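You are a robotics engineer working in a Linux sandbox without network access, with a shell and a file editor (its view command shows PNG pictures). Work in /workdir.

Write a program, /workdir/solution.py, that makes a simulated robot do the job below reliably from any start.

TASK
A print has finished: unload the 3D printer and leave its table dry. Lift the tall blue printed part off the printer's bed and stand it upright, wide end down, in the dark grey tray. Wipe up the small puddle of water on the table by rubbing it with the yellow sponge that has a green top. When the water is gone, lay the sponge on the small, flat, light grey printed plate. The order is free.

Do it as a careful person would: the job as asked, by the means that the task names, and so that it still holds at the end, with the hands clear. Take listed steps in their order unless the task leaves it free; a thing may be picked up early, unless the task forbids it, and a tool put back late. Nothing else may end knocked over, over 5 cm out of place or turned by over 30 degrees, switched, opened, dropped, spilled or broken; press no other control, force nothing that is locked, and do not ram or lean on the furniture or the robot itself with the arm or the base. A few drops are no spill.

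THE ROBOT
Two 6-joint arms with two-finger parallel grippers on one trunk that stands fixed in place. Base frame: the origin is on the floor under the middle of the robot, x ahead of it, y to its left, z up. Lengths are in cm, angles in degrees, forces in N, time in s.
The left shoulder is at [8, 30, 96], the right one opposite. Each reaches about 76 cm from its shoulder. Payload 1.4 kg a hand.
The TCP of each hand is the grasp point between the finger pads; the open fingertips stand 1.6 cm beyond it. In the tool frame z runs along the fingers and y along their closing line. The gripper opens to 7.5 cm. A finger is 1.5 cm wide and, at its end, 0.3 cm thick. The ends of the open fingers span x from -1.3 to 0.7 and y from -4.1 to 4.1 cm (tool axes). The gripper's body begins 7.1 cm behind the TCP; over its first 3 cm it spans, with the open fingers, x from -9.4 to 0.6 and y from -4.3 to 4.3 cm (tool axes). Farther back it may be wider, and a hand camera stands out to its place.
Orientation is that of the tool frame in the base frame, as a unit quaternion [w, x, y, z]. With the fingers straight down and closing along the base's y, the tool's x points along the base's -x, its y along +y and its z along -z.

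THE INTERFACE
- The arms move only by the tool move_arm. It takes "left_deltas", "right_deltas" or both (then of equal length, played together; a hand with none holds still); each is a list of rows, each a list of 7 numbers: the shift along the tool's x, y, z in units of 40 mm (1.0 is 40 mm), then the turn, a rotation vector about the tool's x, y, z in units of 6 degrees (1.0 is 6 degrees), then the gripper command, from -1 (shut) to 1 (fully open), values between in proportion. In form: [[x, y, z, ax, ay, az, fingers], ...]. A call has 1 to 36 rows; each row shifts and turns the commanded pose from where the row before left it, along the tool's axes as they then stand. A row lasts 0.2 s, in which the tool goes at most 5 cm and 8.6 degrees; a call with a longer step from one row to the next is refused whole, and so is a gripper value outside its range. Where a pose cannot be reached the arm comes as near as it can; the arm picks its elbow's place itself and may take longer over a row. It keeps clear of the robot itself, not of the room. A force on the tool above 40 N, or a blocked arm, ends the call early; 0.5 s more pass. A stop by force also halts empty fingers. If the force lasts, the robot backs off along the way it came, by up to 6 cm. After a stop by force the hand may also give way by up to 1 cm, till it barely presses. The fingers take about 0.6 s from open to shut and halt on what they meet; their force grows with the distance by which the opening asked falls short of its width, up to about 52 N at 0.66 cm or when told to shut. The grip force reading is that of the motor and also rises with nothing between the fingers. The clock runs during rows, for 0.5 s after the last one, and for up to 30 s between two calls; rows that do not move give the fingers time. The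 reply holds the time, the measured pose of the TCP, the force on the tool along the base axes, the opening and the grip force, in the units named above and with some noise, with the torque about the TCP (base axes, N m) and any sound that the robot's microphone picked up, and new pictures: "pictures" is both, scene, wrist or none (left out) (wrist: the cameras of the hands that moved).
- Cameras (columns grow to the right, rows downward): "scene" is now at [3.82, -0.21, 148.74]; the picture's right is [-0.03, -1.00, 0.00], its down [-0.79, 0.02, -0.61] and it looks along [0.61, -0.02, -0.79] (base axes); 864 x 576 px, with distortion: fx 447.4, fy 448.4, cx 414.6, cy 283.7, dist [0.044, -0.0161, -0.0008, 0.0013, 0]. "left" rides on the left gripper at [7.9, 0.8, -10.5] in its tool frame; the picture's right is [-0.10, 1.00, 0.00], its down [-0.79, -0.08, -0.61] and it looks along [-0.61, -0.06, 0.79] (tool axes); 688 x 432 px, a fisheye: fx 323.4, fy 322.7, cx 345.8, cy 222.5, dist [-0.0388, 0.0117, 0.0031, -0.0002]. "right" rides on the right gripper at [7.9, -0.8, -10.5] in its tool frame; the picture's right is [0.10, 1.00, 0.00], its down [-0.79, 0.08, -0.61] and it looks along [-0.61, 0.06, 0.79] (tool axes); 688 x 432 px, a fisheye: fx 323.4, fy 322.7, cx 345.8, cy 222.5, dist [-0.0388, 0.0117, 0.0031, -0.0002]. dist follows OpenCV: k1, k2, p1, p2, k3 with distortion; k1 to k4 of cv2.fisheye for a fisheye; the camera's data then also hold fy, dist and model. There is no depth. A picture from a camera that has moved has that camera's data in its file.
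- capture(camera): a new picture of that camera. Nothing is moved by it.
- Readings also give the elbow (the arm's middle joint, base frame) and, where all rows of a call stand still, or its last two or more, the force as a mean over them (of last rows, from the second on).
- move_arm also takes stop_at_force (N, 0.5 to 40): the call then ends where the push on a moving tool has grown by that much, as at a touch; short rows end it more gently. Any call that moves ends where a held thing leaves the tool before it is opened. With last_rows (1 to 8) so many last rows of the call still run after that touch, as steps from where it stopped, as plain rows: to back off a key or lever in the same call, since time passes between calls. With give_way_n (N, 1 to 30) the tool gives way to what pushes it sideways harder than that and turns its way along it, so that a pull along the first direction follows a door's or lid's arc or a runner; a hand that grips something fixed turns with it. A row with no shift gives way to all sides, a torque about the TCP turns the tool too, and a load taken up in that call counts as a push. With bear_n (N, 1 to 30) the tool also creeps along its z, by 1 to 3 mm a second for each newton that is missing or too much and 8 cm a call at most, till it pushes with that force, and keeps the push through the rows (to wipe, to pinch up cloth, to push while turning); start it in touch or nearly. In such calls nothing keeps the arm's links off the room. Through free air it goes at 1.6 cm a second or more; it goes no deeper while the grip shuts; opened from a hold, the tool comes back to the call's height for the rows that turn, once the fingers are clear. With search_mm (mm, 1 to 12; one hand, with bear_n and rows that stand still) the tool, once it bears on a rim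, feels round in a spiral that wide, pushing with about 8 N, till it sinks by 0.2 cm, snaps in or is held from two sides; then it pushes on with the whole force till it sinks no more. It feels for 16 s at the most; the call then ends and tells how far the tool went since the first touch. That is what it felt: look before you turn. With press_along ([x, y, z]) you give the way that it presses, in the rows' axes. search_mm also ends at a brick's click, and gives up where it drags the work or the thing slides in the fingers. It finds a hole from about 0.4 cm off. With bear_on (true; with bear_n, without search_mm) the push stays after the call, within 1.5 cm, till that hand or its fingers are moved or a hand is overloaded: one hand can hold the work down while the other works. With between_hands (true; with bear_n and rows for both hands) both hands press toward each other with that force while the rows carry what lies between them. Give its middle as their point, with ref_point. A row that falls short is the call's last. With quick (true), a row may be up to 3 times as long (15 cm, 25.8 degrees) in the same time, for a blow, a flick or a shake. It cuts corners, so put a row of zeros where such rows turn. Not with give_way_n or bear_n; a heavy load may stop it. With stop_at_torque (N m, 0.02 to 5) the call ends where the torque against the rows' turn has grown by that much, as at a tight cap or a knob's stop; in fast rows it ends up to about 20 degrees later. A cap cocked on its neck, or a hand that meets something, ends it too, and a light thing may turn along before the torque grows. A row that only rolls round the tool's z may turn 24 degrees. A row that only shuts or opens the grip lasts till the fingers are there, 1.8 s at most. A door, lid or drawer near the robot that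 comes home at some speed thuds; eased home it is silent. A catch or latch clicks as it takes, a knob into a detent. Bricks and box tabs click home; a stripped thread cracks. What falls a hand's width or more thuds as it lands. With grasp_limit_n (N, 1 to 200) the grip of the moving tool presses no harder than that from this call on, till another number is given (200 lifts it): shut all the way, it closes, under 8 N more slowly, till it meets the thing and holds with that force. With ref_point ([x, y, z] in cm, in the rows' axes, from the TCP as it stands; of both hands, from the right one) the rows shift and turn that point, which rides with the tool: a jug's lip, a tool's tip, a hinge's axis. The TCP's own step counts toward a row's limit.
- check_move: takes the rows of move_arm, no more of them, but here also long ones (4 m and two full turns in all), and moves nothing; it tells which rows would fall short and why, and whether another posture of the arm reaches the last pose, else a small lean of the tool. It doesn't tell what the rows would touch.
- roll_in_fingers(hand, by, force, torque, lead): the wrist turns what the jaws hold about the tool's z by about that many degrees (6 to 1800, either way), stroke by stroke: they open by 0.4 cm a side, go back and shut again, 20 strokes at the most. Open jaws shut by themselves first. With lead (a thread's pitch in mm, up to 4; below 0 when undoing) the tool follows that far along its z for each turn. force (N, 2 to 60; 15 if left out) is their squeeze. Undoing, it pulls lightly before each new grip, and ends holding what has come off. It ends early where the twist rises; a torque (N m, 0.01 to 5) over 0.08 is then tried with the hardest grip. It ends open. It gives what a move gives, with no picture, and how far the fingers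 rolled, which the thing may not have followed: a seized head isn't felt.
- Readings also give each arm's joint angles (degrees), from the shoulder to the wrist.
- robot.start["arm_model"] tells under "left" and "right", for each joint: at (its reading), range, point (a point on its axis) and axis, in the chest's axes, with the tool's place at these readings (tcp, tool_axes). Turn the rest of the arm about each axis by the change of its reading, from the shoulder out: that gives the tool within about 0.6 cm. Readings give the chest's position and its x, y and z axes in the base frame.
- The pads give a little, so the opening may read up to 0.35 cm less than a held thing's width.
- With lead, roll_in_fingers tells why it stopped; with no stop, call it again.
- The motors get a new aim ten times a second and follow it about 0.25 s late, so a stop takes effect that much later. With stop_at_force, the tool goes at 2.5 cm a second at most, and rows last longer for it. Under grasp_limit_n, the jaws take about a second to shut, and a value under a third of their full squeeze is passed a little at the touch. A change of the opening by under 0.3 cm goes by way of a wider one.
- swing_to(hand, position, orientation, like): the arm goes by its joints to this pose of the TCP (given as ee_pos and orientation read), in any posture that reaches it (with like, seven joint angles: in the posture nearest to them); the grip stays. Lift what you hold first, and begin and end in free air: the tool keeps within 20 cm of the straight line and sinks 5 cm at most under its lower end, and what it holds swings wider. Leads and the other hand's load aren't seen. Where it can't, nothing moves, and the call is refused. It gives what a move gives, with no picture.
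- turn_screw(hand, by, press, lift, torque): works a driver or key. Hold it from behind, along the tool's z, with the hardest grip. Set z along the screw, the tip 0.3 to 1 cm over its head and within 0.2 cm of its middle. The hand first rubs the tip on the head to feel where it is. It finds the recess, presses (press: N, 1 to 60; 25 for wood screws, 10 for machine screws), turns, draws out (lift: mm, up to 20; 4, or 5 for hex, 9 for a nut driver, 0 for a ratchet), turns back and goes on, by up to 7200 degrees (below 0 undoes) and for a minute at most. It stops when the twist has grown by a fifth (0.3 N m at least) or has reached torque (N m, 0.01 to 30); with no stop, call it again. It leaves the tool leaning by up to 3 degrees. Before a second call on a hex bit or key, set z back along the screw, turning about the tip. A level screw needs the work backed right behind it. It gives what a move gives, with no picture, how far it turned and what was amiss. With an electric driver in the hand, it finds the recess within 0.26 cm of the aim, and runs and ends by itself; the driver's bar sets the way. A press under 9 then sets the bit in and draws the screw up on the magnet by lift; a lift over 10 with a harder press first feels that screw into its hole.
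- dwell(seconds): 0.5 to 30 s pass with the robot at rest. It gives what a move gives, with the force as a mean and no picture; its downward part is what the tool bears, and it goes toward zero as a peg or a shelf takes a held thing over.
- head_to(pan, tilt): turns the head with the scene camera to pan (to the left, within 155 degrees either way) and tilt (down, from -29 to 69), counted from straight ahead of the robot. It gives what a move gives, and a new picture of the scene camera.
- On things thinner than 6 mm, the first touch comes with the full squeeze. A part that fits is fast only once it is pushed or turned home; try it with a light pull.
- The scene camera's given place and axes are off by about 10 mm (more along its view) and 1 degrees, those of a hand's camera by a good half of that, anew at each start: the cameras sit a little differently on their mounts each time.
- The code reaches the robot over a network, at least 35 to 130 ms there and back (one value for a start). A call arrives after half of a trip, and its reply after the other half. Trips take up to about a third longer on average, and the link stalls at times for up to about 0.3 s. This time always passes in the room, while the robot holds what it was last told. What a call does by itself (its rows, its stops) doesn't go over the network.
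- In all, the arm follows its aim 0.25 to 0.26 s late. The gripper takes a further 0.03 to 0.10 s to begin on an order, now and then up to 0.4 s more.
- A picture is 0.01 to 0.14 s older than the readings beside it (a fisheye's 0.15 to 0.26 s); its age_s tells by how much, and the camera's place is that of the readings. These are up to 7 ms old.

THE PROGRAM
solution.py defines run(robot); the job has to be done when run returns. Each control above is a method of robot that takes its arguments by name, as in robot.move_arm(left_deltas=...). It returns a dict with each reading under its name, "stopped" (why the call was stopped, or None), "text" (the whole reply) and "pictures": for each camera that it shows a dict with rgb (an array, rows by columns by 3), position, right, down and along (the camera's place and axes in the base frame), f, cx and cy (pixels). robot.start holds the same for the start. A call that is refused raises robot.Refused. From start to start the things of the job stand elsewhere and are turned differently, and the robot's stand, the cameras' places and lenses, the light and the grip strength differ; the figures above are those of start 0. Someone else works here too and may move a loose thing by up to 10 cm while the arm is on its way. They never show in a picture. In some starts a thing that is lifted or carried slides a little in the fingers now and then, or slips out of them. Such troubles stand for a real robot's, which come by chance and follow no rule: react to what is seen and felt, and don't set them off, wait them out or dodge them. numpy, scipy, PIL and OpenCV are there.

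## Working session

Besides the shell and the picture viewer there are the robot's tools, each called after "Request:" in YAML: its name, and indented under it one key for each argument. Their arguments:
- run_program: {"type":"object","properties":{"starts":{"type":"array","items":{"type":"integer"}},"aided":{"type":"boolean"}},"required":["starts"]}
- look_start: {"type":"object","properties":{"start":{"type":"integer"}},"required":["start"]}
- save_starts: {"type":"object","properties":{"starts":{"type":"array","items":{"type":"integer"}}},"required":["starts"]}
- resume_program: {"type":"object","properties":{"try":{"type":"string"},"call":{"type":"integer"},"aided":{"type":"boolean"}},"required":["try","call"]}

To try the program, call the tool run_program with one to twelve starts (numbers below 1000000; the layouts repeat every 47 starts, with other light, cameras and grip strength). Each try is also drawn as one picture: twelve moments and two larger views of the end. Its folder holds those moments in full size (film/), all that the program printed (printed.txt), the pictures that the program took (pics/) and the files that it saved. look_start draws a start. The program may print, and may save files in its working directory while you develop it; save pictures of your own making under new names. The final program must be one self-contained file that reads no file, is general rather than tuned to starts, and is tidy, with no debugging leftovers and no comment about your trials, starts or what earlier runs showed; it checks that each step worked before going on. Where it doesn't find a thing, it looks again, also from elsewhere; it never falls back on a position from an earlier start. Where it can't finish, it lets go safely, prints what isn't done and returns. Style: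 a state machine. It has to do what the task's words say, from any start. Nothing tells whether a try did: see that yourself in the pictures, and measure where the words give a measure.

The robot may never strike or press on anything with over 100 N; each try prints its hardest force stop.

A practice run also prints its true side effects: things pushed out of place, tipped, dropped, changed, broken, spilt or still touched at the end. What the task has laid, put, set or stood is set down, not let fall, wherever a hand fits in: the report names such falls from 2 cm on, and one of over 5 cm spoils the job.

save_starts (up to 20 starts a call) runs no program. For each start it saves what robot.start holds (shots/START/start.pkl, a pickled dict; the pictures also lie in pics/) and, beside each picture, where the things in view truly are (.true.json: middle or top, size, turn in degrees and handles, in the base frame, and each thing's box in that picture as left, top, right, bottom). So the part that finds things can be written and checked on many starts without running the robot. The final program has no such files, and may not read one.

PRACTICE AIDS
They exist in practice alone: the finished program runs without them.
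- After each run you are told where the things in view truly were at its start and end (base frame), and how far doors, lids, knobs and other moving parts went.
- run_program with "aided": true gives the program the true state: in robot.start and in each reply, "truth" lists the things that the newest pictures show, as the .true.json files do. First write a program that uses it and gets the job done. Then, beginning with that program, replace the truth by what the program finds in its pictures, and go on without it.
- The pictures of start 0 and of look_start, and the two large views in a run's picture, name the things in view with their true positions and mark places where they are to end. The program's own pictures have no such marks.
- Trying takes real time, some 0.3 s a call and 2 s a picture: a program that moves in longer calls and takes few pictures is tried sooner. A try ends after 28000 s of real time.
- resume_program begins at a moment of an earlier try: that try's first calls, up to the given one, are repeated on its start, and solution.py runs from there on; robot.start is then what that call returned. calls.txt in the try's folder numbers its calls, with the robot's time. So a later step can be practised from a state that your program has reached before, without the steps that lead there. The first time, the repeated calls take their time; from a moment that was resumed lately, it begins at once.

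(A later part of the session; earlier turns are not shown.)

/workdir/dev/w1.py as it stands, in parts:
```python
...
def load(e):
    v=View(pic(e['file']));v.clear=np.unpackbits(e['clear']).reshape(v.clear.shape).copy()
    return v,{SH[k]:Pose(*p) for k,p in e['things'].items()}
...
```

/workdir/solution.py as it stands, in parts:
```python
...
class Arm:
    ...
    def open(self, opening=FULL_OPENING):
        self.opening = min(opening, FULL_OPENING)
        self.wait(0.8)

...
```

Request:
run_program:
  starts: [374431,579539,581466,876062,788669,82729,256826,645140,261767,954021,108759,842693]

```text
start 374431: the program ran to its end; ended at 197 s after 119 calls; force stops 0; side effects: none; picture: runs/053_start374431/film.png
truly, at the start (base frame, cm): blue printed part middle [76.0, 28.9, 105.8], turned -90.0 degrees; finished parts tray middle [56.3, 1.5, 91.4], turned -87.0 degrees; sponge middle [35.4, -23.1, 91.6]; grey printed plate middle [37.2, 9.6, 90.7], turned 71.0 degrees; hex key middle [60.0, 39.0, 90.2], turned -78.0 degrees; pliers middle [42.2, 64.9, 90.8], turned -90.0 degrees; bed cleaner spray trigger middle [60.5, -61.7, 108.0], turned to -0.0 degrees (shut 0.0, open 20.0); bed cleaner spray middle [62.0, -59.0, 101.2], turned 60.0 degrees; scrap tub middle [63.0, -32.0, 93.5], turned -90.0 degrees; printed test cube middle [63.5, 56.0, 91.0], turned 21.0 degrees
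truly, at the end (base frame, cm): blue printed part middle [56.8, 1.4, 97.3], turned -121.0 degrees; finished parts tray middle [56.3, 1.5, 91.4], turned -87.0 degrees; sponge middle [37.2, 9.3, 93.0]; grey printed plate middle [37.3, 9.8, 90.7], turned 71.0 degrees; pliers middle [42.2, 64.9, 90.8], turned -90.0 degrees; bed cleaner spray trigger middle [60.5, -61.7, 108.0], turned to -0.0 degrees (shut 0.0, open 20.0); bed cleaner spray middle [62.0, -59.0, 101.2], turned 60.0 degrees; printed gear middle [60.0, 65.0, 90.8], turned -90.0 degrees
truly, parts that move: bed cleaner spray trigger turns from 0 (shut) to 20 (open) degrees: -0 at the start, -0 to -0 on the way, -0 at the end; print bed slides from 0 (shut) to 170 (open) mm: 170 at the start, 170 to 170 on the way, 170 at the end; head cable chain slides from 0 (shut) to 55 (open) mm: 0 at the start, 0 to 0 on the way, 0 at the end; printer gantry slides from 0 (shut) to 168 (open) mm: 0 at the start, 0 to 0.1 on the way, 0.1 at the end; print key slides from 0 (shut) to 3 (open) mm: -0 at the start, -0 to -0 on the way, -0 at the end; heat key slides from 0 (shut) to 3 (open) mm: -0 at the start, -0 to -0 on the way, -0 at the end; bed key slides from 0 (shut) to 3 (open) mm: -0 at the start, -0 to -0 on the way, -0 at the end; printer power switch turns from -14 (shut) to 14 (open) degrees: 14 at the start, 14 to 14 on the way, 14 at the end
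The job is done.

start 579539: the program ran to its end; ended at 208 s after 124 calls; force stops 0; side effects: none; picture: runs/053_start579539/film.png
truly, at the start (base frame, cm): blue printed part middle [76.0, 28.9, 105.8], turned -90.0 degrees; finished parts tray middle [56.3, 1.5, 91.4], turned -87.0 degrees; sponge middle [35.4, -23.1, 91.6]; grey printed plate middle [37.2, 9.6, 90.7], turned 71.0 degrees; hex key middle [60.0, 39.0, 90.2], turned -78.0 degrees; pliers middle [42.2, 64.9, 90.8], turned -90.0 degrees; bed cleaner spray trigger middle [60.5, -61.7, 108.0], turned to -0.0 degrees (shut 0.0, open 20.0); bed cleaner spray middle [62.0, -59.0, 101.2], turned 60.0 degrees; scrap tub middle [63.0, -32.0, 93.5], turned -90.0 degrees; printed test cube middle [63.5, 56.0, 91.0], turned 21.0 degrees
truly, at the end (base frame, cm): blue printed part middle [56.9, 2.1, 97.3], turned -116.0 degrees; finished parts tray middle [56.3, 1.5, 91.4], turned -87.0 degrees; sponge middle [37.1, 9.6, 93.0]; grey printed plate middle [37.3, 9.8, 90.7], turned 71.0 degrees; pliers middle [42.2, 64.9, 90.8], turned -90.0 degrees; bed cleaner spray trigger middle [60.5, -61.7, 108.0], turned to -0.0 degrees (shut 0.0, open 20.0); bed cleaner spray middle [62.0, -59.0, 101.2], turned 60.0 degrees; printed gear middle [60.0, 65.0, 90.8], turned -90.0 degrees
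truly, parts that move: bed cleaner spray trigger turns from 0 (shut) to 20 (open) degrees: -0 at the start, -0 to -0 on the way, -0 at the end; print bed slides from 0 (shut) to 170 (open) mm: 170 at the start, 170 to 170 on the way, 170 at the end; head cable chain slides from 0 (shut) to 55 (open) mm: 0 at the start, 0 to 0 on the way, 0 at the end; print key slides from 0 (shut) to 3 (open) mm: -0 at the start, -0 to -0 on the way, -0 at the end; printer gantry slides from 0 (shut) to 168 (open) mm: 0 at the start, 0 to 0.1 on the way, 0.1 at the end; heat key slides from 0 (shut) to 3 (open) mm: -0 at the start, -0 to -0 on the way, -0 at the end; bed key slides from 0 (shut) to 3 (open) mm: -0 at the start, -0 to -0 on the way, -0 at the end; printer power switch turns from -14 (shut) to 14 (open) degrees: 14 at the start, 14 to 14 on the way, 14 at the end
The job is done.

start 581466: the program ran to its end; ended at 205 s after 121 calls; force stops 0; side effects: none; picture: runs/053_start581466/film.png
truly, at the start (base frame, cm): blue printed part middle [76.0, 28.9, 105.8], turned -90.0 degrees; finished parts tray middle [56.3, 1.5, 91.4], turned -87.0 degrees; sponge middle [35.4, -23.1, 91.6]; grey printed plate middle [37.2, 9.6, 90.7], turned 71.0 degrees; hex key middle [60.0, 39.0, 90.2], turned -78.0 degrees; pliers middle [42.2, 64.9, 90.8], turned -90.0 degrees; bed cleaner spray trigger middle [60.5, -61.7, 108.0], turned to -0.0 degrees (shut 0.0, open 20.0); bed cleaner spray middle [62.0, -59.0, 101.2], turned 60.0 degrees; scrap tub middle [63.0, -32.0, 93.5], turned -90.0 degrees; printed test cube middle [63.5, 56.0, 91.0], turned 21.0 degrees
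truly, at the end (base frame, cm): blue printed part middle [57.2, 1.0, 97.3], turned -124.0 degrees; finished parts tray middle [56.3, 1.5, 91.4], turned -87.0 degrees; sponge middle [37.3, 9.7, 93.0]; grey printed plate middle [37.3, 9.8, 90.7], turned 71.0 degrees; pliers middle [42.2, 64.9, 90.8], turned -90.0 degrees; bed cleaner spray trigger middle [60.5, -61.7, 108.0], turned to -0.0 degrees (shut 0.0, open 20.0); bed cleaner spray middle [62.0, -59.0, 101.2], turned 60.0 degrees; printed gear middle [60.0, 65.0, 90.8], turned -90.0 degrees
truly, parts that move: bed cleaner spray trigger turns from 0 (shut) to 20 (open) degrees: -0 at the start, -0 to -0 on the way, -0 at the end; print bed slides from 0 (shut) to 170 (open) mm: 170 at the start, 170 to 170 on the way, 170 at the end; print key slides from 0 (shut) to 3 (open) mm: -0 at the start, -0 to -0 on the way, -0 at the end; head cable chain slides from 0 (shut) to 55 (open) mm: 0 at the start, 0 to 0 on the way, 0 at the end; heat key slides from 0 (shut) to 3 (open) mm: -0 at the start, -0 to -0 on the way, -0 at the end; bed key slides from 0 (shut) to 3 (open) mm: -0 at the start, -0 to -0 on the way, -0 at the end; stop key slides from 0 (shut) to 3 (open) mm: -0 at the start, -0 to -0 on the way, -0 at the end; printer power switch turns from -14 (shut) to 14 (open) degrees: 14 at the start, 14 to 14 on the way, 14 at the end
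The job is done.

start 876062: the program ran to its end; ended at 198 s after 121 calls; force stops 0; side effects: none; picture: runs/053_start876062/film.png
truly, at the start (base frame, cm): blue printed part middle [76.0, 28.9, 105.8], turned -90.0 degrees; finished parts tray middle [56.3, 1.5, 91.4], turned -87.0 degrees; sponge middle [35.4, -23.1, 91.6]; grey printed plate middle [37.2, 9.6, 90.7], turned 71.0 degrees; hex key middle [60.0, 39.0, 90.2], turned -78.0 degrees; pliers middle [42.2, 64.9, 90.8], turned -90.0 degrees; bed cleaner spray trigger middle [60.5, -61.7, 108.0], turned to -0.0 degrees (shut 0.0, open 20.0); bed cleaner spray middle [62.0, -59.0, 101.2], turned 60.0 degrees; scrap tub middle [63.0, -32.0, 93.5], turned -90.0 degrees; printed test cube middle [63.5, 56.0, 91.0], turned 21.0 degrees
truly, at the end (base frame, cm): blue printed part middle [56.8, 1.8, 97.3], turned -114.0 degrees; finished parts tray middle [56.3, 1.5, 91.4], turned -87.0 degrees; sponge middle [37.4, 9.9, 93.0]; grey printed plate middle [37.4, 9.8, 90.7], turned 71.0 degrees; pliers middle [42.2, 64.9, 90.8], turned -90.0 degrees; bed cleaner spray trigger middle [60.5, -61.7, 108.0], turned to -0.0 degrees (shut 0.0, open 20.0); bed cleaner spray middle [62.0, -59.0, 101.2], turned 60.0 degrees; printed gear middle [60.0, 65.0, 90.8], turned -90.0 degrees
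truly, parts that move: bed cleaner spray trigger turns from 0 (shut) to 20 (open) degrees: -0 at the start, -0 to -0 on the way, -0 at the end; print bed slides from 0 (shut) to 170 (open) mm: 170 at the start, 170 to 170 on the way, 170 at the end; head cable chain slides from 0 (shut) to 55 (open) mm: 0 at the start, 0 to 0 on the way, 0 at the end; print key slides from 0 (shut) to 3 (open) mm: -0 at the start, -0 to -0 on the way, -0 at the end; heat key slides from 0 (shut) to 3 (open) mm: -0 at the start, -0 to -0 on the way, -0 at the end; printer gantry slides from 0 (shut) to 168 (open) mm: 0 at the start, 0 to 0.1 on the way, 0.1 at the end; bed key slides from 0 (shut) to 3 (open) mm: -0 at the start, -0 to -0 on the way, -0 at the end; printer power switch turns from -14 (shut) to 14 (open) degrees: 14 at the start, 14 to 14 on the way, 14 at the end
The job is done.

start 788669: the program ran to its end; ended at 245 s after 145 calls; force stops 0; side effects: none; picture: runs/053_start788669/film.png
truly, at the start (base frame, cm): blue printed part middle [81.0, 23.9, 105.8], turned -90.0 degrees; finished parts tray middle [66.3, -2.9, 91.4], turned 88.0 degrees; sponge middle [57.0, -31.5, 91.6]; grey printed plate middle [41.9, -5.2, 90.7], turned 26.0 degrees; hex key middle [65.0, 34.0, 90.2], turned -78.0 degrees; pliers middle [47.2, 59.9, 90.8], turned -90.0 degrees; scrap tub middle [68.0, -37.0, 93.5], turned -90.0 degrees; printed test cube middle [68.5, 51.0, 91.0], turned 21.0 degrees
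truly, at the end (base frame, cm): blue printed part middle [65.7, -2.1, 97.3], turned -105.0 degrees; finished parts tray middle [66.3, -2.9, 91.4], turned 88.0 degrees; sponge middle [41.9, -4.3, 93.0]; grey printed plate middle [42.1, -5.1, 90.7], turned 26.0 degrees; pliers middle [47.2, 59.9, 90.8], turned -90.0 degrees
truly, parts that move: print bed slides from 0 (shut) to 170 (open) mm: 170 at the start, 170 to 170 on the way, 170 at the end; head cable chain slides from 0 (shut) to 55 (open) mm: 0 at the start, 0 to 0 on the way, 0 at the end; print key slides from 0 (shut) to 3 (open) mm: -0 at the start, -0 to -0 on the way, -0 at the end; heat key slides from 0 (shut) to 3 (open) mm: -0 at the start, -0 to -0 on the way, -0 at the end; bed key slides from 0 (shut) to 3 (open) mm: -0 at the start, -0 to -0 on the way, -0 at the end; printer gantry slides from 0 (shut) to 168 (open) mm: 0 at the start, 0 to 0.1 on the way, 0.1 at the end; printer power switch turns from -14 (shut) to 14 (open) degrees: 14 at the start, 14 to 14 on the way, 14 at the end; stop key slides from 0 (shut) to 3 (open) mm: -0 at the start, -0 to -0 on the way, -0 at the end
The job is done.

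start 82729: the program ran to its end; ended at 198 s after 125 calls; force stops 0; side effects: none; picture: runs/053_start82729/film.png
truly, at the start (base frame, cm): blue printed part middle [81.0, 23.9, 105.8], turned -90.0 degrees; finished parts tray middle [66.3, -2.9, 91.4], turned 88.0 degrees; sponge middle [57.0, -31.5, 91.6]; grey printed plate middle [41.9, -5.2, 90.7], turned 26.0 degrees; hex key middle [65.0, 34.0, 90.2], turned -78.0 degrees; pliers middle [47.2, 59.9, 90.8], turned -90.0 degrees; scrap tub middle [68.0, -37.0, 93.5], turned -90.0 degrees; printed test cube middle [68.5, 51.0, 91.0], turned 21.0 degrees
truly, at the end (base frame, cm): blue printed part middle [66.5, -2.7, 97.3], turned -100.0 degrees; finished parts tray middle [66.3, -2.9, 91.4], turned 88.0 degrees; sponge middle [41.9, -4.7, 93.0]; grey printed plate middle [42.0, -5.1, 90.7], turned 26.0 degrees; pliers middle [47.2, 59.9, 90.8], turned -90.0 degrees
truly, parts that move: print bed slides from 0 (shut) to 170 (open) mm: 170 at the start, 170 to 170 on the way, 170 at the end; head cable chain slides from 0 (shut) to 55 (open) mm: 0 at the start, 0 to 0 on the way, 0 at the end; print key slides from 0 (shut) to 3 (open) mm: -0 at the start, -0 to -0 on the way, -0 at the end; heat key slides from 0 (shut) to 3 (open) mm: -0 at the start, -0 to -0 on the way, -0 at the end; bed key slides from 0 (shut) to 3 (open) mm: -0 at the start, -0 to -0 on the way, -0 at the end; printer gantry slides from 0 (shut) to 168 (open) mm: 0 at the start, 0 to 0.1 on the way, 0.1 at the end; printer power switch turns from -14 (shut) to 14 (open) degrees: 14 at the start, 14 to 14 on the way, 14 at the end; stop key slides from 0 (shut) to 3 (open) mm: -0 at the start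, -0 to -0 on the way, -0 at the end
The job is done.

start 256826: the program ran to its end; ended at 219 s after 136 calls; force stops 0; side effects: none; picture: runs/053_start256826/film.png
truly, at the start (base frame, cm): blue printed part middle [81.0, 18.9, 105.8], turned -90.0 degrees; finished parts tray middle [63.1, -10.6, 91.4], turned -169.0 degrees; sponge middle [39.6, -45.2, 91.6]; grey printed plate middle [43.0, -22.4, 90.7], turned 102.0 degrees; pliers middle [47.2, 54.9, 90.8], turned -90.0 degrees; hex key middle [65.0, 29.0, 90.2], turned -78.0 degrees; scrap tub middle [68.0, -42.0, 93.5], turned -90.0 degrees; printed test cube middle [68.5, 46.0, 91.0], turned 21.0 degrees; printed gear middle [65.0, 55.0, 90.8], turned -90.0 degrees
truly, at the end (base frame, cm): blue printed part middle [60.0, -9.9, 97.3], turned -152.0 degrees; finished parts tray middle [62.8, -10.1, 91.4], turned -171.0 degrees; sponge middle [43.4, -21.8, 93.0]; grey printed plate middle [43.0, -22.4, 90.7], turned 102.0 degrees; pliers middle [47.2, 54.9, 90.8], turned -90.0 degrees
truly, parts that move: print bed slides from 0 (shut) to 170 (open) mm: 170 at the start, 170 to 170 on the way, 170 at the end; head cable chain slides from 0 (shut) to 55 (open) mm: 0 at the start, 0 to 0 on the way, 0 at the end; print key slides from 0 (shut) to 3 (open) mm: -0 at the start, -0 to -0 on the way, -0 at the end; heat key slides from 0 (shut) to 3 (open) mm: -0 at the start, -0 to -0 on the way, -0 at the end; printer gantry slides from 0 (shut) to 168 (open) mm: 0 at the start, 0 to 0.1 on the way, 0.1 at the end; bed key slides from 0 (shut) to 3 (open) mm: -0 at the start, -0 to -0 on the way, -0 at the end; printer power switch turns from -14 (shut) to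 14 (open) degrees: 14 at the start, 14 to 14 on the way, 14 at the end; bed cable chain slides from 0 (shut) to 85 (open) mm: 85 at the start, 85 to 85 on the way, 85 at the end
The job is done.

start 645140: the program ran to its end; ended at 213 s after 136 calls; force stops 0; side effects: none; picture: runs/053_start645140/film.png
truly, at the start (base frame, cm): blue printed part middle [81.0, 18.9, 105.8], turned -90.0 degrees; finished parts tray middle [63.1, -10.6, 91.4], turned -169.0 degrees; sponge middle [39.6, -45.2, 91.6]; grey printed plate middle [43.0, -22.4, 90.7], turned 102.0 degrees; pliers middle [47.2, 54.9, 90.8], turned -90.0 degrees; hex key middle [65.0, 29.0, 90.2], turned -78.0 degrees; scrap tub middle [68.0, -42.0, 93.5], turned -90.0 degrees; printed test cube middle [68.5, 46.0, 91.0], turned 21.0 degrees; printed gear middle [65.0, 55.0, 90.8], turned -90.0 degrees
truly, at the end (base frame, cm): blue printed part middle [61.4, -9.9, 97.3], turned -146.0 degrees; finished parts tray middle [63.0, -10.4, 91.4], turned -170.0 degrees; sponge middle [43.6, -21.9, 93.0]; grey printed plate middle [43.0, -22.4, 90.7], turned 102.0 degrees; pliers middle [47.2, 54.9, 90.8], turned -90.0 degrees
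truly, parts that move: print bed slides from 0 (shut) to 170 (open) mm: 170 at the start, 170 to 170 on the way, 170 at the end; head cable chain slides from 0 (shut) to 55 (open) mm: 0 at the start, 0 to 0 on the way, 0 at the end; printer gantry slides from 0 (shut) to 168 (open) mm: 0 at the start, 0 to 0.1 on the way, 0.1 at the end; print key slides from 0 (shut) to 3 (open) mm: -0 at the start, -0 to -0 on the way, -0 at the end; heat key slides from 0 (shut) to 3 (open) mm: -0 at the start, -0 to -0 on the way, -0 at the end; bed key slides from 0 (shut) to 3 (open) mm: -0 at the start, -0 to -0 on the way, -0 at the end; bed cable chain slides from 0 (shut) to 85 (open) mm: 85 at the start, 85 to 85 on the way, 85 at the end; printer power switch turns from -14 (shut) to 14 (open) degrees: 14 at the start, 14 to 14 on the way, 14 at the end
The job is done.

start 261767: the program ran to its end; ended at 254 s after 130 calls; force stops 0; side effects: blue part tipped; picture: runs/053_start261767/film.png
truly, at the start (base frame, cm): blue printed part middle [81.0, 23.9, 105.8], turned -90.0 degrees; finished parts tray middle [63.5, -4.2, 91.4], turned -1.0 degrees; sponge middle [51.4, -30.9, 91.6]; grey printed plate middle [44.4, 0.2, 90.7], turned -12.0 degrees; hex key middle [65.0, 34.0, 90.2], turned -78.0 degrees; pliers middle [47.2, 59.9, 90.8], turned -90.0 degrees; scrap tub middle [68.0, -37.0, 93.5], turned -90.0 degrees; printed test cube middle [68.5, 51.0, 91.0], turned 21.0 degrees
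truly, at the end (base frame, cm): blue printed part middle [59.0, 7.9, 92.4], turned -139.0 degrees; finished parts tray middle [63.5, -4.2, 91.4], turned -1.0 degrees; sponge middle [43.9, 1.2, 93.0]; grey printed plate middle [44.4, 0.2, 90.7], turned -12.0 degrees; pliers middle [47.2, 59.9, 90.8], turned -90.0 degrees; printed gear middle [65.0, 60.0, 90.8], turned -90.0 degrees
truly, parts that move: print bed slides from 0 (shut) to 170 (open) mm: 170 at the start, 169.7 to 170 on the way, 169.7 at the end; head cable chain slides from 0 (shut) to 55 (open) mm: 0 at the start, 0 to 0 on the way, 0 at the end; print key slides from 0 (shut) to 3 (open) mm: -0 at the start, -0 to -0 on the way, -0 at the end; heat key slides from 0 (shut) to 3 (open) mm: -0 at the start, -0 to -0 on the way, -0 at the end; printer gantry slides from 0 (shut) to 168 (open) mm: 0 at the start, 0 to 0.1 on the way, 0.1 at the end; bed cable chain slides from 0 (shut) to 85 (open) mm: 85 at the start, 84.8 to 85 on the way, 84.8 at the end; bed key slides from 0 (shut) to 3 (open) mm: -0 at the start, -0 to -0 on the way, -0 at the end; printer power switch turns from -14 (shut) to 14 (open) degrees: 14 at the start, 14 to 14 on the way, 14 at the end
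SET_PART failed: the left arm stopped: stopped in row 4 (left hand): the held thing left the tool; the commanded pose is now the measured one
Not done: the blue part does not stand in the tray.

start 954021: the program ran to its end; ended at 166 s after 107 calls; force stops 0; side effects: none; picture: runs/053_start954021/film.png
truly, at the start (base frame, cm): blue printed part middle [76.0, 23.9, 105.8], turned -90.0 degrees; finished parts tray middle [60.1, 10.6, 91.4], turned -72.0 degrees; sponge middle [41.0, -27.4, 91.6]; grey printed plate middle [37.6, -8.1, 90.7], turned 79.0 degrees; hex key middle [60.0, 34.0, 90.2], turned -78.0 degrees; pliers middle [42.2, 59.9, 90.8], turned -90.0 degrees; printed test cube middle [63.5, 51.0, 91.0], turned 21.0 degrees; scrap tub middle [63.0, -37.0, 93.5], turned -90.0 degrees; bed cleaner spray trigger middle [60.5, -66.7, 108.0], turned to -0.0 degrees (shut 0.0, open 20.0); bed cleaner spray middle [62.0, -64.0, 101.2], turned 60.0 degrees; printed gear middle [60.0, 60.0, 90.8], turned -90.0 degrees
truly, at the end (base frame, cm): blue printed part middle [60.4, 10.9, 97.3], turned -105.0 degrees; finished parts tray middle [60.1, 10.6, 91.4], turned -72.0 degrees; sponge middle [38.1, -8.0, 93.0]; grey printed plate middle [37.6, -8.1, 90.7], turned 80.0 degrees; pliers middle [42.2, 59.9, 90.8], turned -90.0 degrees; printed gear middle [60.0, 60.0, 90.8], turned -90.0 degrees; bed cleaner spray trigger middle [60.5, -66.7, 108.0], turned to -0.0 degrees (shut 0.0, open 20.0); bed cleaner spray middle [62.0, -64.0, 101.2], turned 60.0 degrees; printed test cube middle [63.5, 51.0, 91.0], turned 21.0 degrees; failed print middle [59.1, 77.2, 91.3], turned -16.0 degrees
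truly, parts that move: bed cleaner spray trigger turns from 0 (shut) to 20 (open) degrees: -0 at the start, -0 to -0 on the way, -0 at the end; print bed slides from 0 (shut) to 170 (open) mm: 170 at the start, 170 to 170 on the way, 170 at the end; head cable chain slides from 0 (shut) to 55 (open) mm: 0 at the start, 0 to 0 on the way, 0 at the end; print key slides from 0 (shut) to 3 (open) mm: -0 at the start, -0 to -0 on the way, -0 at the end; heat key slides from 0 (shut) to 3 (open) mm: -0 at the start, -0 to -0 on the way, -0 at the end; bed key slides from 0 (shut) to 3 (open) mm: -0 at the start, -0 to -0 on the way, -0 at the end; printer power switch turns from -14 (shut) to 14 (open) degrees: 14 at the start, 14 to 14 on the way, 14 at the end; printer gantry slides from 0 (shut) to 168 (open) mm: 0 at the start, 0 to 0.1 on the way, 0.1 at the end
The job is done.

start 108759: the program ran to its end; ended at 180 s after 115 calls; force stops 0; side effects: none; picture: runs/053_start108759/film.png
truly, at the start (base frame, cm): blue printed part middle [81.0, 28.9, 105.8], turned -90.0 degrees; finished parts tray middle [62.5, 18.6, 91.4], turned 62.0 degrees; sponge middle [47.6, -24.7, 91.6]; grey printed plate middle [40.7, -4.8, 90.7], turned 125.0 degrees; hex key middle [65.0, 39.0, 90.2], turned -78.0 degrees; scrap tub middle [68.0, -32.0, 93.5], turned -90.0 degrees; pliers middle [47.2, 64.9, 90.8], turned -90.0 degrees
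truly, at the end (base frame, cm): blue printed part middle [62.5, 19.1, 97.3], turned -112.0 degrees; finished parts tray middle [62.5, 18.6, 91.4], turned 62.0 degrees; sponge middle [40.8, -4.4, 93.0]; grey printed plate middle [40.7, -4.8, 90.7], turned 125.0 degrees; pliers middle [47.2, 64.9, 90.8], turned -90.0 degrees; bed cleaner spray trigger middle [65.5, -61.7, 108.0], turned to -0.0 degrees (shut 0.0, open 20.0)
truly, parts that move: bed cleaner spray trigger turns from 0 (shut) to 20 (open) degrees: -0 at the start, -0 to -0 on the way, -0 at the end; print bed slides from 0 (shut) to 170 (open) mm: 170 at the start, 170 to 170 on the way, 170 at the end; print key slides from 0 (shut) to 3 (open) mm: -0 at the start, -0 to -0 on the way, -0 at the end; head cable chain slides from 0 (shut) to 55 (open) mm: 0 at the start, 0 to 0 on the way, 0 at the end; heat key slides from 0 (shut) to 3 (open) mm: -0 at the start, -0 to -0 on the way, -0 at the end; bed key slides from 0 (shut) to 3 (open) mm: -0 at the start, -0 to -0 on the way, -0 at the end; printer power switch turns from -14 (shut) to 14 (open) degrees: 14 at the start, 14 to 14 on the way, 14 at the end; stop key slides from 0 (shut) to 3 (open) mm: -0 at the start, -0 to -0 on the way, -0 at the end
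The job is done.

start 842693: the program ran to its end; ended at 211 s after 128 calls; force stops 0; side effects: none; picture: runs/053_start842693/film.png
truly, at the start (base frame, cm): blue printed part middle [76.0, 28.9, 105.8], turned -90.0 degrees; finished parts tray middle [56.5, 3.0, 91.4], turned -119.0 degrees; sponge middle [45.8, -39.7, 91.6]; grey printed plate middle [39.1, 10.4, 90.7], turned 95.0 degrees; hex key middle [60.0, 39.0, 90.2], turned -78.0 degrees; pliers middle [42.2, 64.9, 90.8], turned -90.0 degrees; bed cleaner spray trigger middle [60.5, -61.7, 108.0], turned to -0.0 degrees (shut 0.0, open 20.0); bed cleaner spray middle [62.0, -59.0, 101.2], turned 60.0 degrees; scrap tub middle [63.0, -32.0, 93.5], turned -90.0 degrees; printed test cube middle [63.5, 56.0, 91.0], turned 21.0 degrees
truly, at the end (base frame, cm): blue printed part middle [56.4, 4.3, 97.3], turned -132.0 degrees; finished parts tray middle [55.8, 4.1, 91.4], turned -124.0 degrees; sponge middle [39.5, 10.4, 93.0]; grey printed plate middle [39.1, 10.4, 90.7], turned 95.0 degrees; pliers middle [42.2, 64.9, 90.8], turned -90.0 degrees; bed cleaner spray trigger middle [60.5, -61.7, 108.0], turned to -0.0 degrees (shut 0.0, open 20.0); bed cleaner spray middle [62.0, -59.0, 101.2], turned 60.0 degrees; printed gear middle [60.0, 65.0, 90.8], turned -90.0 degrees; printed test cube middle [63.5, 56.0, 91.0], turned 21.0 degrees; hex key middle [60.0, 39.0, 90.2], turned -78.0 degrees
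truly, parts that move: bed cleaner spray trigger turns from 0 (shut) to 20 (open) degrees: -0 at the start, -0 to -0 on the way, -0 at the end; print bed slides from 0 (shut) to 170 (open) mm: 170 at the start, 170 to 170 on the way, 170 at the end; head cable chain slides from 0 (shut) to 55 (open) mm: 0 at the start, 0 to 0 on the way, 0 at the end; print key slides from 0 (shut) to 3 (open) mm: -0 at the start, -0 to -0 on the way, -0 at the end; heat key slides from 0 (shut) to 3 (open) mm: -0 at the start, -0 to -0 on the way, -0 at the end; bed key slides from 0 (shut) to 3 (open) mm: -0 at the start, -0 to -0 on the way, -0 at the end; printer power switch turns from -14 (shut) to 14 (open) degrees: 14 at the start, 14 to 14 on the way, 14 at the end; printer gantry slides from 0 (shut) to 168 (open) mm: 0 at the start, 0 to 0.1 on the way, 0.1 at the end
The job is done.
```

```bash
cd /workdir/runs/053_start261767; ls pics | grep png | tr '\n' ' '; echo; sed -n 15,75p calls.txt | tr '\n' ';'; cd /workdir/dev; python3 sp3.py 053; cat mont.py | head -30
```

```text
000_left.png 000_right.png 000_scene.png 003_left.png 006_left.png 009_right.png 012_right.png 016_scene.png 020_left.png 022_left.png 026_left.png 032_left.png 037_left.png 041_left.png 046_left.png 048_scene.png 060_scene.png 061_scene.png 062_scene.png 063_scene.png 066_left.png 071_left.png 075_left.png 079_right.png 082_right.png 084_right.png 087_right.png 095_right.png 098_right.png 099_scene.png 120_right.png 121_scene.png 123_right.png 137_right.png 140_right.png 143_scene.png 144_scene.png 145_scene.png 146_scene.png 148_left.png 152_left.png 155_left.png 
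15 24.3 s move_arm;16 25.1 s move_arm;17 28.1 s move_arm;18 28.9 s move_arm;19 30.9 s move_arm;20 31.6 s move_arm;21 32.4 s move_arm;22 35.4 s move_arm;23 37.2 s move_arm;24 38.2 s move_arm;25 40.0 s move_arm;26 40.8 s move_arm;27 43.5 s move_arm;28 45.7 s move_arm;29 47.5 s move_arm;30 48.3 s move_arm;31 50.4 s move_arm;32 52.1 s move_arm;33 52.9 s move_arm;34 55.6 s move_arm;35 57.4 s move_arm;36 60.6 s move_arm;37 61.3 s move_arm;38 62.5 s head_to;39 64.8 s move_arm;40 66.0 s move_arm;41 67.8 s move_arm;42 69.6 s move_arm;43 71.3 s move_arm;44 73.4 s move_arm;45 75.9 s move_arm;46 78.5 s move_arm;47 79.6 s head_to;48 82.8 s head_to;49 86.5 s head_to;50 89.9 s head_to;51 96.0 s move_arm;52 96.8 s move_arm;53 101.2 s move_arm;54 106.8 s move_arm;55 107.5 s move_arm;56 110.6 s move_arm;57 115.7 s move_arm;58 116.4 s move_arm;59 119.2 s move_arm;60 122.8 s move_arm;61 123.6 s move_arm;62 126.2 s move_arm;63 127.0 s move_arm;64 127.8 s move_arm;65 129.1 s move_arm;66 129.9 s move_arm;67 131.0 s move_arm;68 131.7 s move_arm;69 132.8 s move_arm;70 133.8 s move_arm;71 134.8 s move_arm;72 136.0 s move_arm;73 140.6 s move_arm;74 142.4 s move_arm;75 143.2 s move_arm;import sys,pickle,cv2,numpy as np
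run,cam=sys.argv[1],sys.argv[2];tags=sys.argv[3].split(',') if len(sys.argv)>3 and sys.argv[3]!='all' else None
sc=float(sys.argv[4]) if len(sys.argv)>4 else .75
import glob
LOG=pickle.load(open(glob.glob(f'/workdir/runs/{run}*')[0]+'/log.pkl','rb'))
ims=[]
for k,(tag,r) in enumerate(LOG):
    if cam in r.get('pictures',{}) and (tags is None or tag in tags):
        im=cv2.resize(r['pictures'][cam]['rgb'],None,fx=sc,fy=sc,interpolation=cv2.INTER_AREA)
        cv2.putText(im,f'{k} {tag}',(5,im.shape[0]-8),0,.5,(255,255,0));ims.append(im)
n=3
while len(ims)%n: ims.append(ims[0]*0)
cv2.imwrite('/workdir/dev/z.jpg',np.vstack([np.hstack(ims[i:i+n]) for i in range(0,len(ims),n)])[...,::-1])
```

View /workdir/runs/053_start261767/film.png

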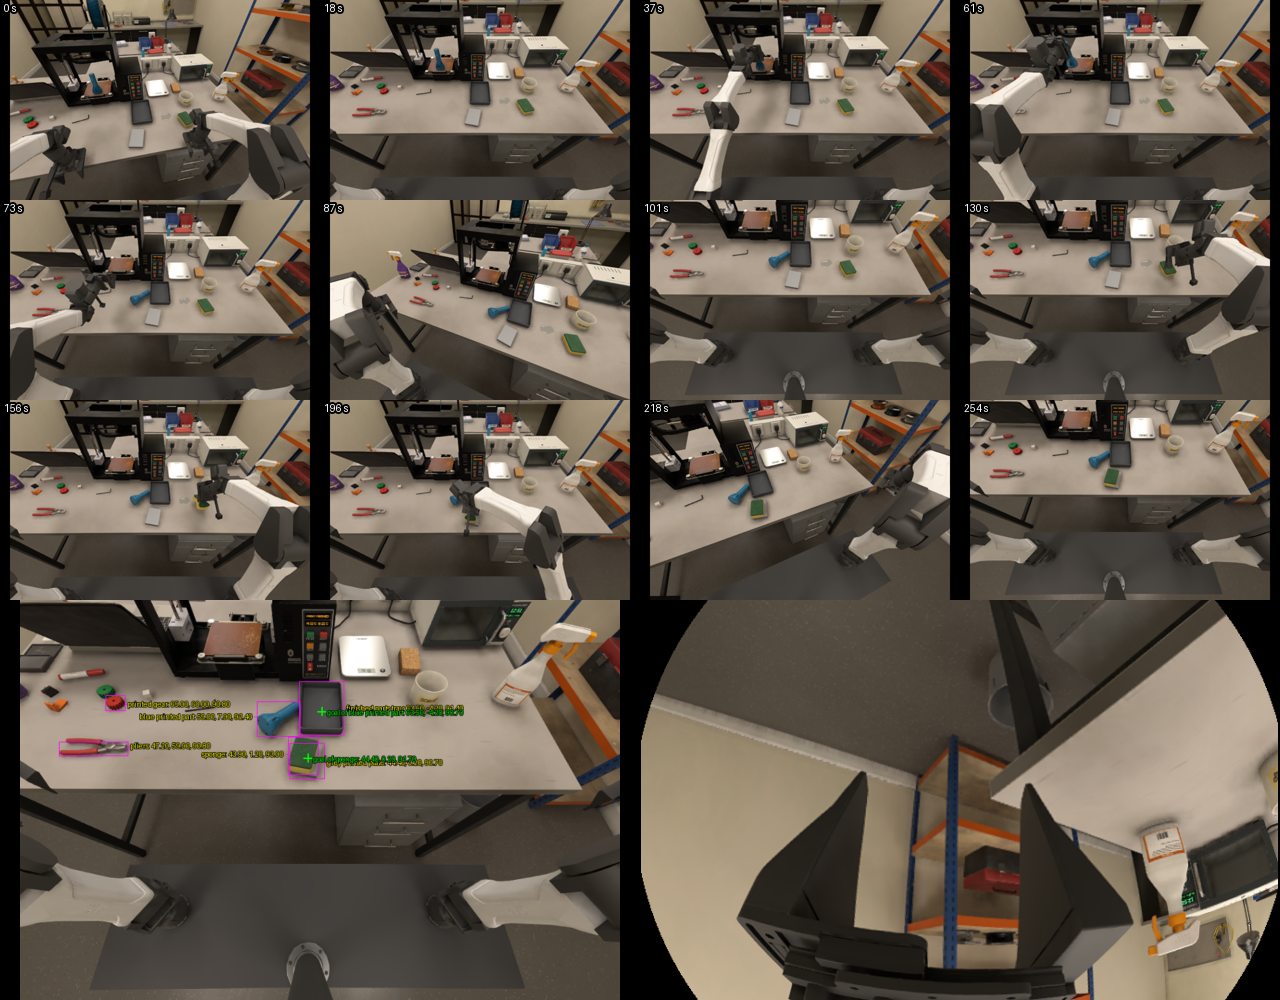

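View /workdir/dev/sp_053.jpg

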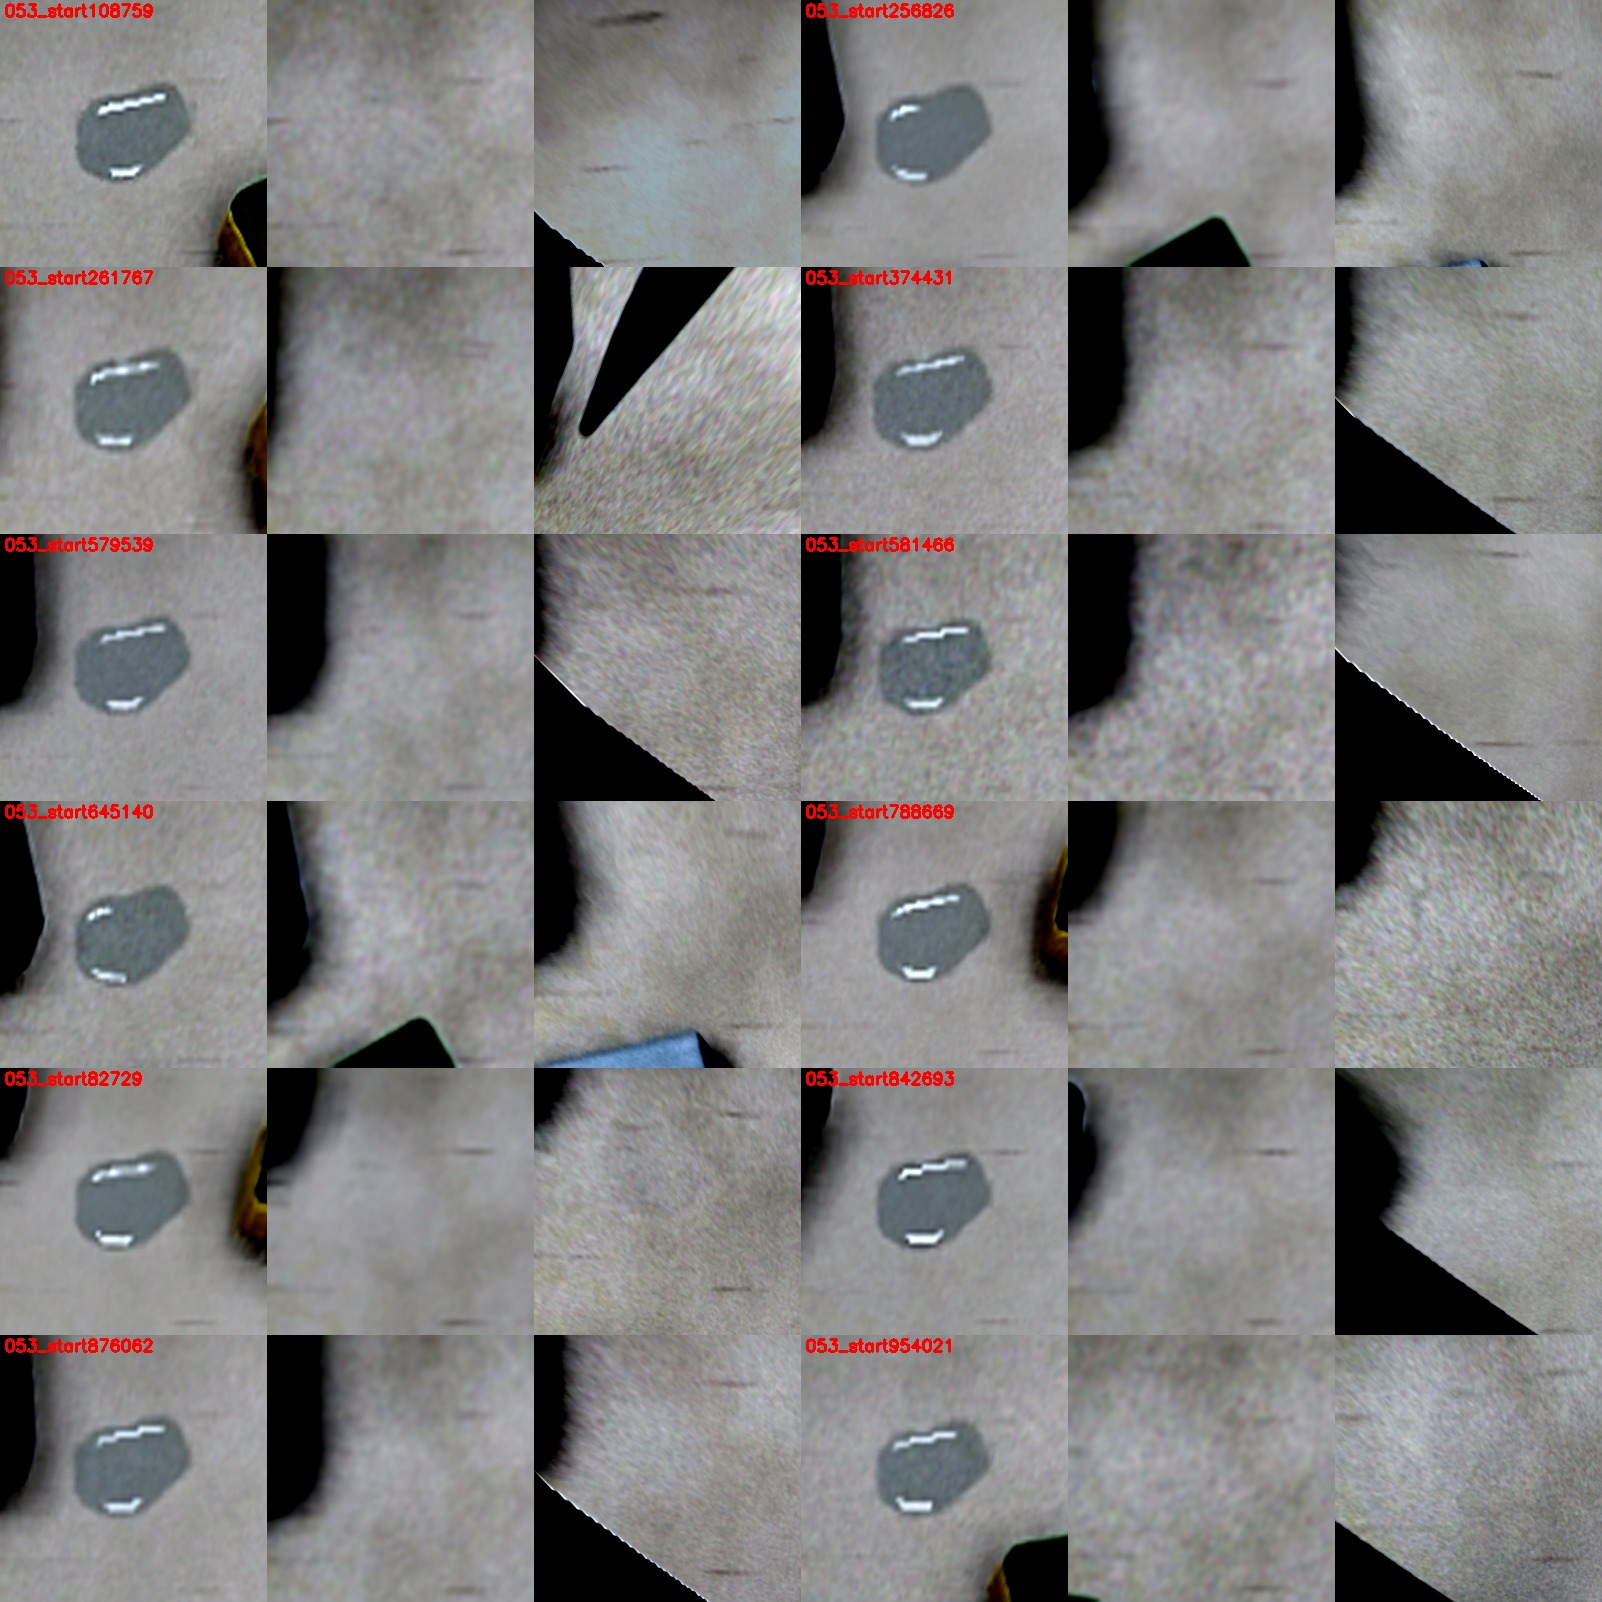

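```bash
cd /workdir/dev; cat > m2.py <<'E'
import sys,cv2,numpy as np,glob
d=glob.glob(f'/workdir/runs/{sys.argv[1]}*')[0];ims=[]
for n in sys.argv[2:]:
    f=glob.glob(f'{d}/pics/{n}*.png')[0];im=cv2.imread(f)
    im=cv2.resize(im,(544,342),interpolation=cv2.INTER_AREA);cv2.putText(im,f.split('/')[-1],(5,334),0,.5,(0,255,255));ims.append(im)
while len(ims)%3: ims.append(ims[0]*0)
cv2.imwrite('/workdir/dev/z.jpg',np.vstack([np.hstack(ims[i:i+3]) for i in range(0,len(ims),3)]))
E
python3 m2.py 053_start261767 026_l 032_l 037_l 041_l 046_l 048_s 060_s 066_l 071_l; for n in 032 037 041 046; do python3 -c "
import json;j=json.load(open('/workdir/runs/053_start261767/pics/${n}_left.json'));print('$n',j['position'],j['along'])"; done; sed -n 1,235p ../solution.py
```

```text
032 [70.28, 24.73, 103.14] [0.7023, -0.1286, 0.7002]
037 [69.69, 24.81, 105.48] [0.6884, -0.126, 0.7143]
041 [68.68, 24.85, 110.11] [0.6337, -0.1183, 0.7645]
046 [57.15, 25.88, 112.12] [0.6297, -0.1177, 0.7679]
"""Unload the 3D printer and wipe its table dry.

The left hand stands the blue part in the tray. The right hand wipes up the water with the sponge
and lays the sponge on the grey plate. The head camera finds the things, the hand cameras measure
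them from close by, and a state machine chooses each next step from what is seen and felt.
Lengths are in cm and angles in degrees, in the base frame unless said otherwise.
"""
from collections import Counter
from dataclasses import dataclass
from enum import Enum, auto
from itertools import product

import cv2
import numpy as np
from scipy.optimize import least_squares
from scipy.spatial.distance import cdist
from scipy.spatial.transform import Rotation

UP = np.array([0.0, 0.0, 1.0])

# The workplace
TABLE_Z = 90.0
TABLE_TINT = np.array([1.0, 0.94, 0.87])
BED_Z = TABLE_Z + 8.9
WORK_AREA = (24.0, 88.0, -68.0, 58.0)           # x from, x to, y from, y to
FREE_TABLE_END = 79.0                           # x beyond which machines stand
CELL = 0.25                                     # grid of the views from above
TRAY_FLOOR = 0.4
STEM_RADIUS = 1.55
PART_MIDDLE = 5.3                               # height of the middle of the part's outline

# The robot; points are in tool axes
UPPER_ARM, FOREARM, WRIST_LINK = 26.4, 25.2, 7.4
LEAST_SPARE = 0.7                               # reach to spare, below which the force reading runs wild
NEARLY_STRAIGHT = 2.0                           # and below which the arm sways
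WRIST = np.array([-4.4, 0.0, -16.6])
FINGERTIP = np.array([0.7, 3.9, 1.6])           # of the open hand
HAND_CAMERA = np.array([[7.9, 0.0, -11.0], [8.1, 0.0, -12.5]])
HAND_CAMERA_RADIUS = 1.9                        # of the balls round those points that cover the camera
FULL_OPENING = 7.5
ROW_TIME, ROW_SHIFT, ROW_TURN, ROWS_PER_CALL = 0.2, 4.0, 6.0, 36

# Where to look from: the head's pan and tilt, then x, y and heading of the raised left hand
HEAD_ANGLES = ((0, 47), (-22, 52), (22, 42), (0, 62))
LOOKOUTS = ((32, 0, -45), (26, 20, -20), (40, 30, 0))

# The job; speeds are in cm/s, forces in N and areas in cm2
FAST, STEADY, SLOW, GENTLE = 16.0, 9.0, 4.0, 1.5
HOVER, SINK_STEP = 6.0, 0.6                     # a load is set down from this height, in such steps
TRAVEL_Z, LOOKOUT_Z = TABLE_Z + 13.0, TABLE_Z + 24.0
PART_GRIP_HEIGHT, PART_FETCH_HEIGHT = 11.2, 7.8
PART_LOOSE_HEIGHT = 12.8                        # gripped higher than this, the part is held by too little of it
PART_GRIP_LEAN = (72, 104)
GRIP_DEPTH = (-0.7, 1.15)                       # how far beyond the TCP the stem's axis may lie
PART_LIFT, DRAW_OUT = 4.0, 14.0                 # the part's way out of the printer
CREEP = 0.8                                     # how far the soft arm gives way outward as its load touches down
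SPONGE_GRIP_HEIGHT = 2.2
SPONGE_HOLD_WIDTH = 2.8                         # a narrower grip has the sponge only by its edge or on its side
PART_GRIP_FORCE, PINCH_FORCE, SPONGE_GRIP_FORCE = 200, 15, 12
PUDDLE_AREA, DROP_AREA = 9.0, 2.0               # least wet areas, before and after wiping
WET_CONTRAST, SPECK_CONTRAST = 0.035, 0.015     # how much darker than the table these are, and smaller specks
WIPE_RADIUS = 8.0                               # how far from the puddle's middle drops are looked for
WIPE_OVERLAP = 2.8                              # how far the sponge's outline has to pass the water's edge
WIPE_MARGIN = (-1.0, 1.3)                       # least and most that this outline keeps from things
FARTHEST_MOVE = 14.0                            # how far a loose thing may lie from where it was last seen
ATTEMPTS, SETBACKS = 6, 20                      # tries at one step, and failed steps in all


class StepFailed(Exception):
    """A step did not have the result that it should have."""


# ---------------------------------------------------------------- geometry

def unit(v):
    return v / np.linalg.norm(v, axis=-1, keepdims=True)


def turn(rotvec):
    return Rotation.from_rotvec(np.asarray(rotvec, float), degrees=True).as_matrix()


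def rotvec(matrix):
    return Rotation.from_matrix(matrix).as_rotvec(degrees=True)


def arccos(cosine):
    return float(np.degrees(np.arccos(np.clip(cosine, -1, 1))))


def bearing(v):
    return float(np.degrees(np.arctan2(v[1], v[0])))


def towards(heading):
    return turn(UP * heading)[:, 0]


def wrap(angle, period=360.0):
    return (angle + period / 2) % period - period / 2


def flat_distance(a, b):
    return float(np.hypot(a[0] - b[0], a[1] - b[1]))


def at_height(point, z):
    return np.array([point[0], point[1], z])


def swing(a, b):
    """The least rotation that takes the direction a to b."""
    return Rotation.align_vectors([b], [a])[0].as_matrix()


def tool_axes(heading, lean):
    """Fingers down at lean 0 and level at lean 90, closing level, the camera on the lower side."""
    return turn(UP * heading) @ turn([0, -lean, 0]) @ np.diag([-1.0, 1.0, -1.0])


@dataclass(frozen=True, eq=False)
class Pose:
    """A tool's pose, or a thing's with its origin in the middle of its underside."""
    at: np.ndarray
    axes: np.ndarray

    @staticmethod
    def upright(at, yaw=0.0):
        return Pose(np.asarray(at, float), turn(UP * yaw))

    @property
    def yaw(self):
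        return bearing(self.axes[:, 0])

    @property
    def tilt(self):
        return arccos(self.axes[2, 2])

    def place(self, points):
        return np.asarray(points) @ self.axes.T + self.at

    def local(self, points):
        return (np.asarray(points) - self.at) @ self.axes

    def shifted(self, by):
        return Pose(self.at + by, self.axes)

    def inverse(self):
        return Pose(-self.at @ self.axes, self.axes.T)

    def __matmul__(self, other):
        return Pose(self.place(other.at), self.axes @ other.axes)

    @staticmethod
    def step(values):
        """From a shift and a rotation vector."""
        return Pose(np.asarray(values[:3], float), turn(values[3:]))


NO_STEP = Pose.step(np.zeros(6))


# ---------------------------------------------------------------- the things' shapes and colours

def ring(length, width, corner, z):
    """Points round a rectangle with round corners; a circle when the corners take up all of it."""
    angle = np.radians(np.arange(5, 360, 10))
    c, s = np.cos(angle), np.sin(angle)
    return np.column_stack([np.sign(c) * (length / 2 - corner) + corner * c,
                            np.sign(s) * (width / 2 - corner) + corner * s, np.full(len(c), z)])


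def slab(length, width, height, corner):
    return np.vstack([ring(length, width, corner, z) for z in (0, height)])


def lathe(*profile):
    return np.vstack([ring(2 * r, 2 * r, r, z) for r, z in profile])


def ramp(value, low, high):
    return np.clip((value - low) / (high - low), 0, 1).astype(np.float32)


def part_colour(view):
    r, g, b = cv2.split(view.balanced)
    blue = ramp((np.minimum(b, 1.35 * g) - r - 2) / (b + r + 8), 0.07, 0.21) * ramp((b + 4) / (g + 4), 0.85, 1.0)
    return cv2.morphologyEx(blue, cv2.MORPH_CLOSE, np.ones((7, 3) if view.fisheye else (1, 1)))


def green_colour(view):
    r, g, b = cv2.split(view.tone)
    return ramp(g - np.maximum(r, b), 0.03, 0.11 if view.fisheye else 0.2)


def sponge_colour(view):
    r, g, b = cv2.split(view.tone)
    return np.maximum(ramp(np.minimum(r, g) - b, 0.15, 0.55) * ramp(g - r, -0.4, -0.25), green_colour(view))


def tray_colour(view):
    return ramp(view.blueness, 0.0, 0.1) * ramp(-view.lightness, 0.3, 0.6) * ramp(view.lightness, -2.4, -1.9)


def plate_colour(view):
    return ramp(view.blueness, 0.02, 0.08 if view.fisheye else 0.09) * ramp(view.lightness, -0.55, -0.2)


@dataclass(frozen=True, eq=False)
class Shape:
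    name: str
    size: tuple     # length, width, height
    pieces: tuple   # the corners of the convex pieces that have its colour
    colour: object  # view -> how well each pixel matches, 0 to 1

    @property
    def middle(self):
        return self.size[2] / 2 * UP

    def edges(self, spacing=0.7):
        """Points along the upper edges of the box round it."""
        length, width, height = self.size
        corners = np.array([[-1, -1], [1, -1], [1, 1], [-1, 1], [-1, -1]]) * [length / 2, width / 2]
        sides = [np.linspace(a, b, int(np.linalg.norm(b - a) / spacing) + 2) for a, b in zip(corners, corners[1:])]
        return np.insert(np.vstack(sides), 2, height, axis=1)


PART = Shape("blue part", (6.3, 6.3, 13.8),
             (lathe((3.15, 0), (3.15, 1.2), (STEM_RADIUS, 5.5)), lathe((STEM_RADIUS, 5.0), (STEM_RADIUS, 13.8))),
             part_colour)
FOOT = Shape("foot of the blue part", (6.3, 6.3, 1.2), PART.pieces[:1], part_colour)
SPONGE = Shape("sponge", (9.0, 6.0, 3.2), (slab(9.0, 6.0, 3.2, 0.8),), sponge_colour)
TRAY = Shape("tray", (20.0, 13.0, 2.8), (slab(20.0, 13.0, 2.8, 1.2),), tray_colour)
PLATE = Shape("plate", (11.0, 7.5, 1.4), (ring(11.0, 7.5, 0.2, 1.4),), plate_colour)
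ON_EDGE = Pose.step([0.0, SPONGE.size[2] / 2, SPONGE.size[1] / 2, 90.0, 0.0, 0.0])
```

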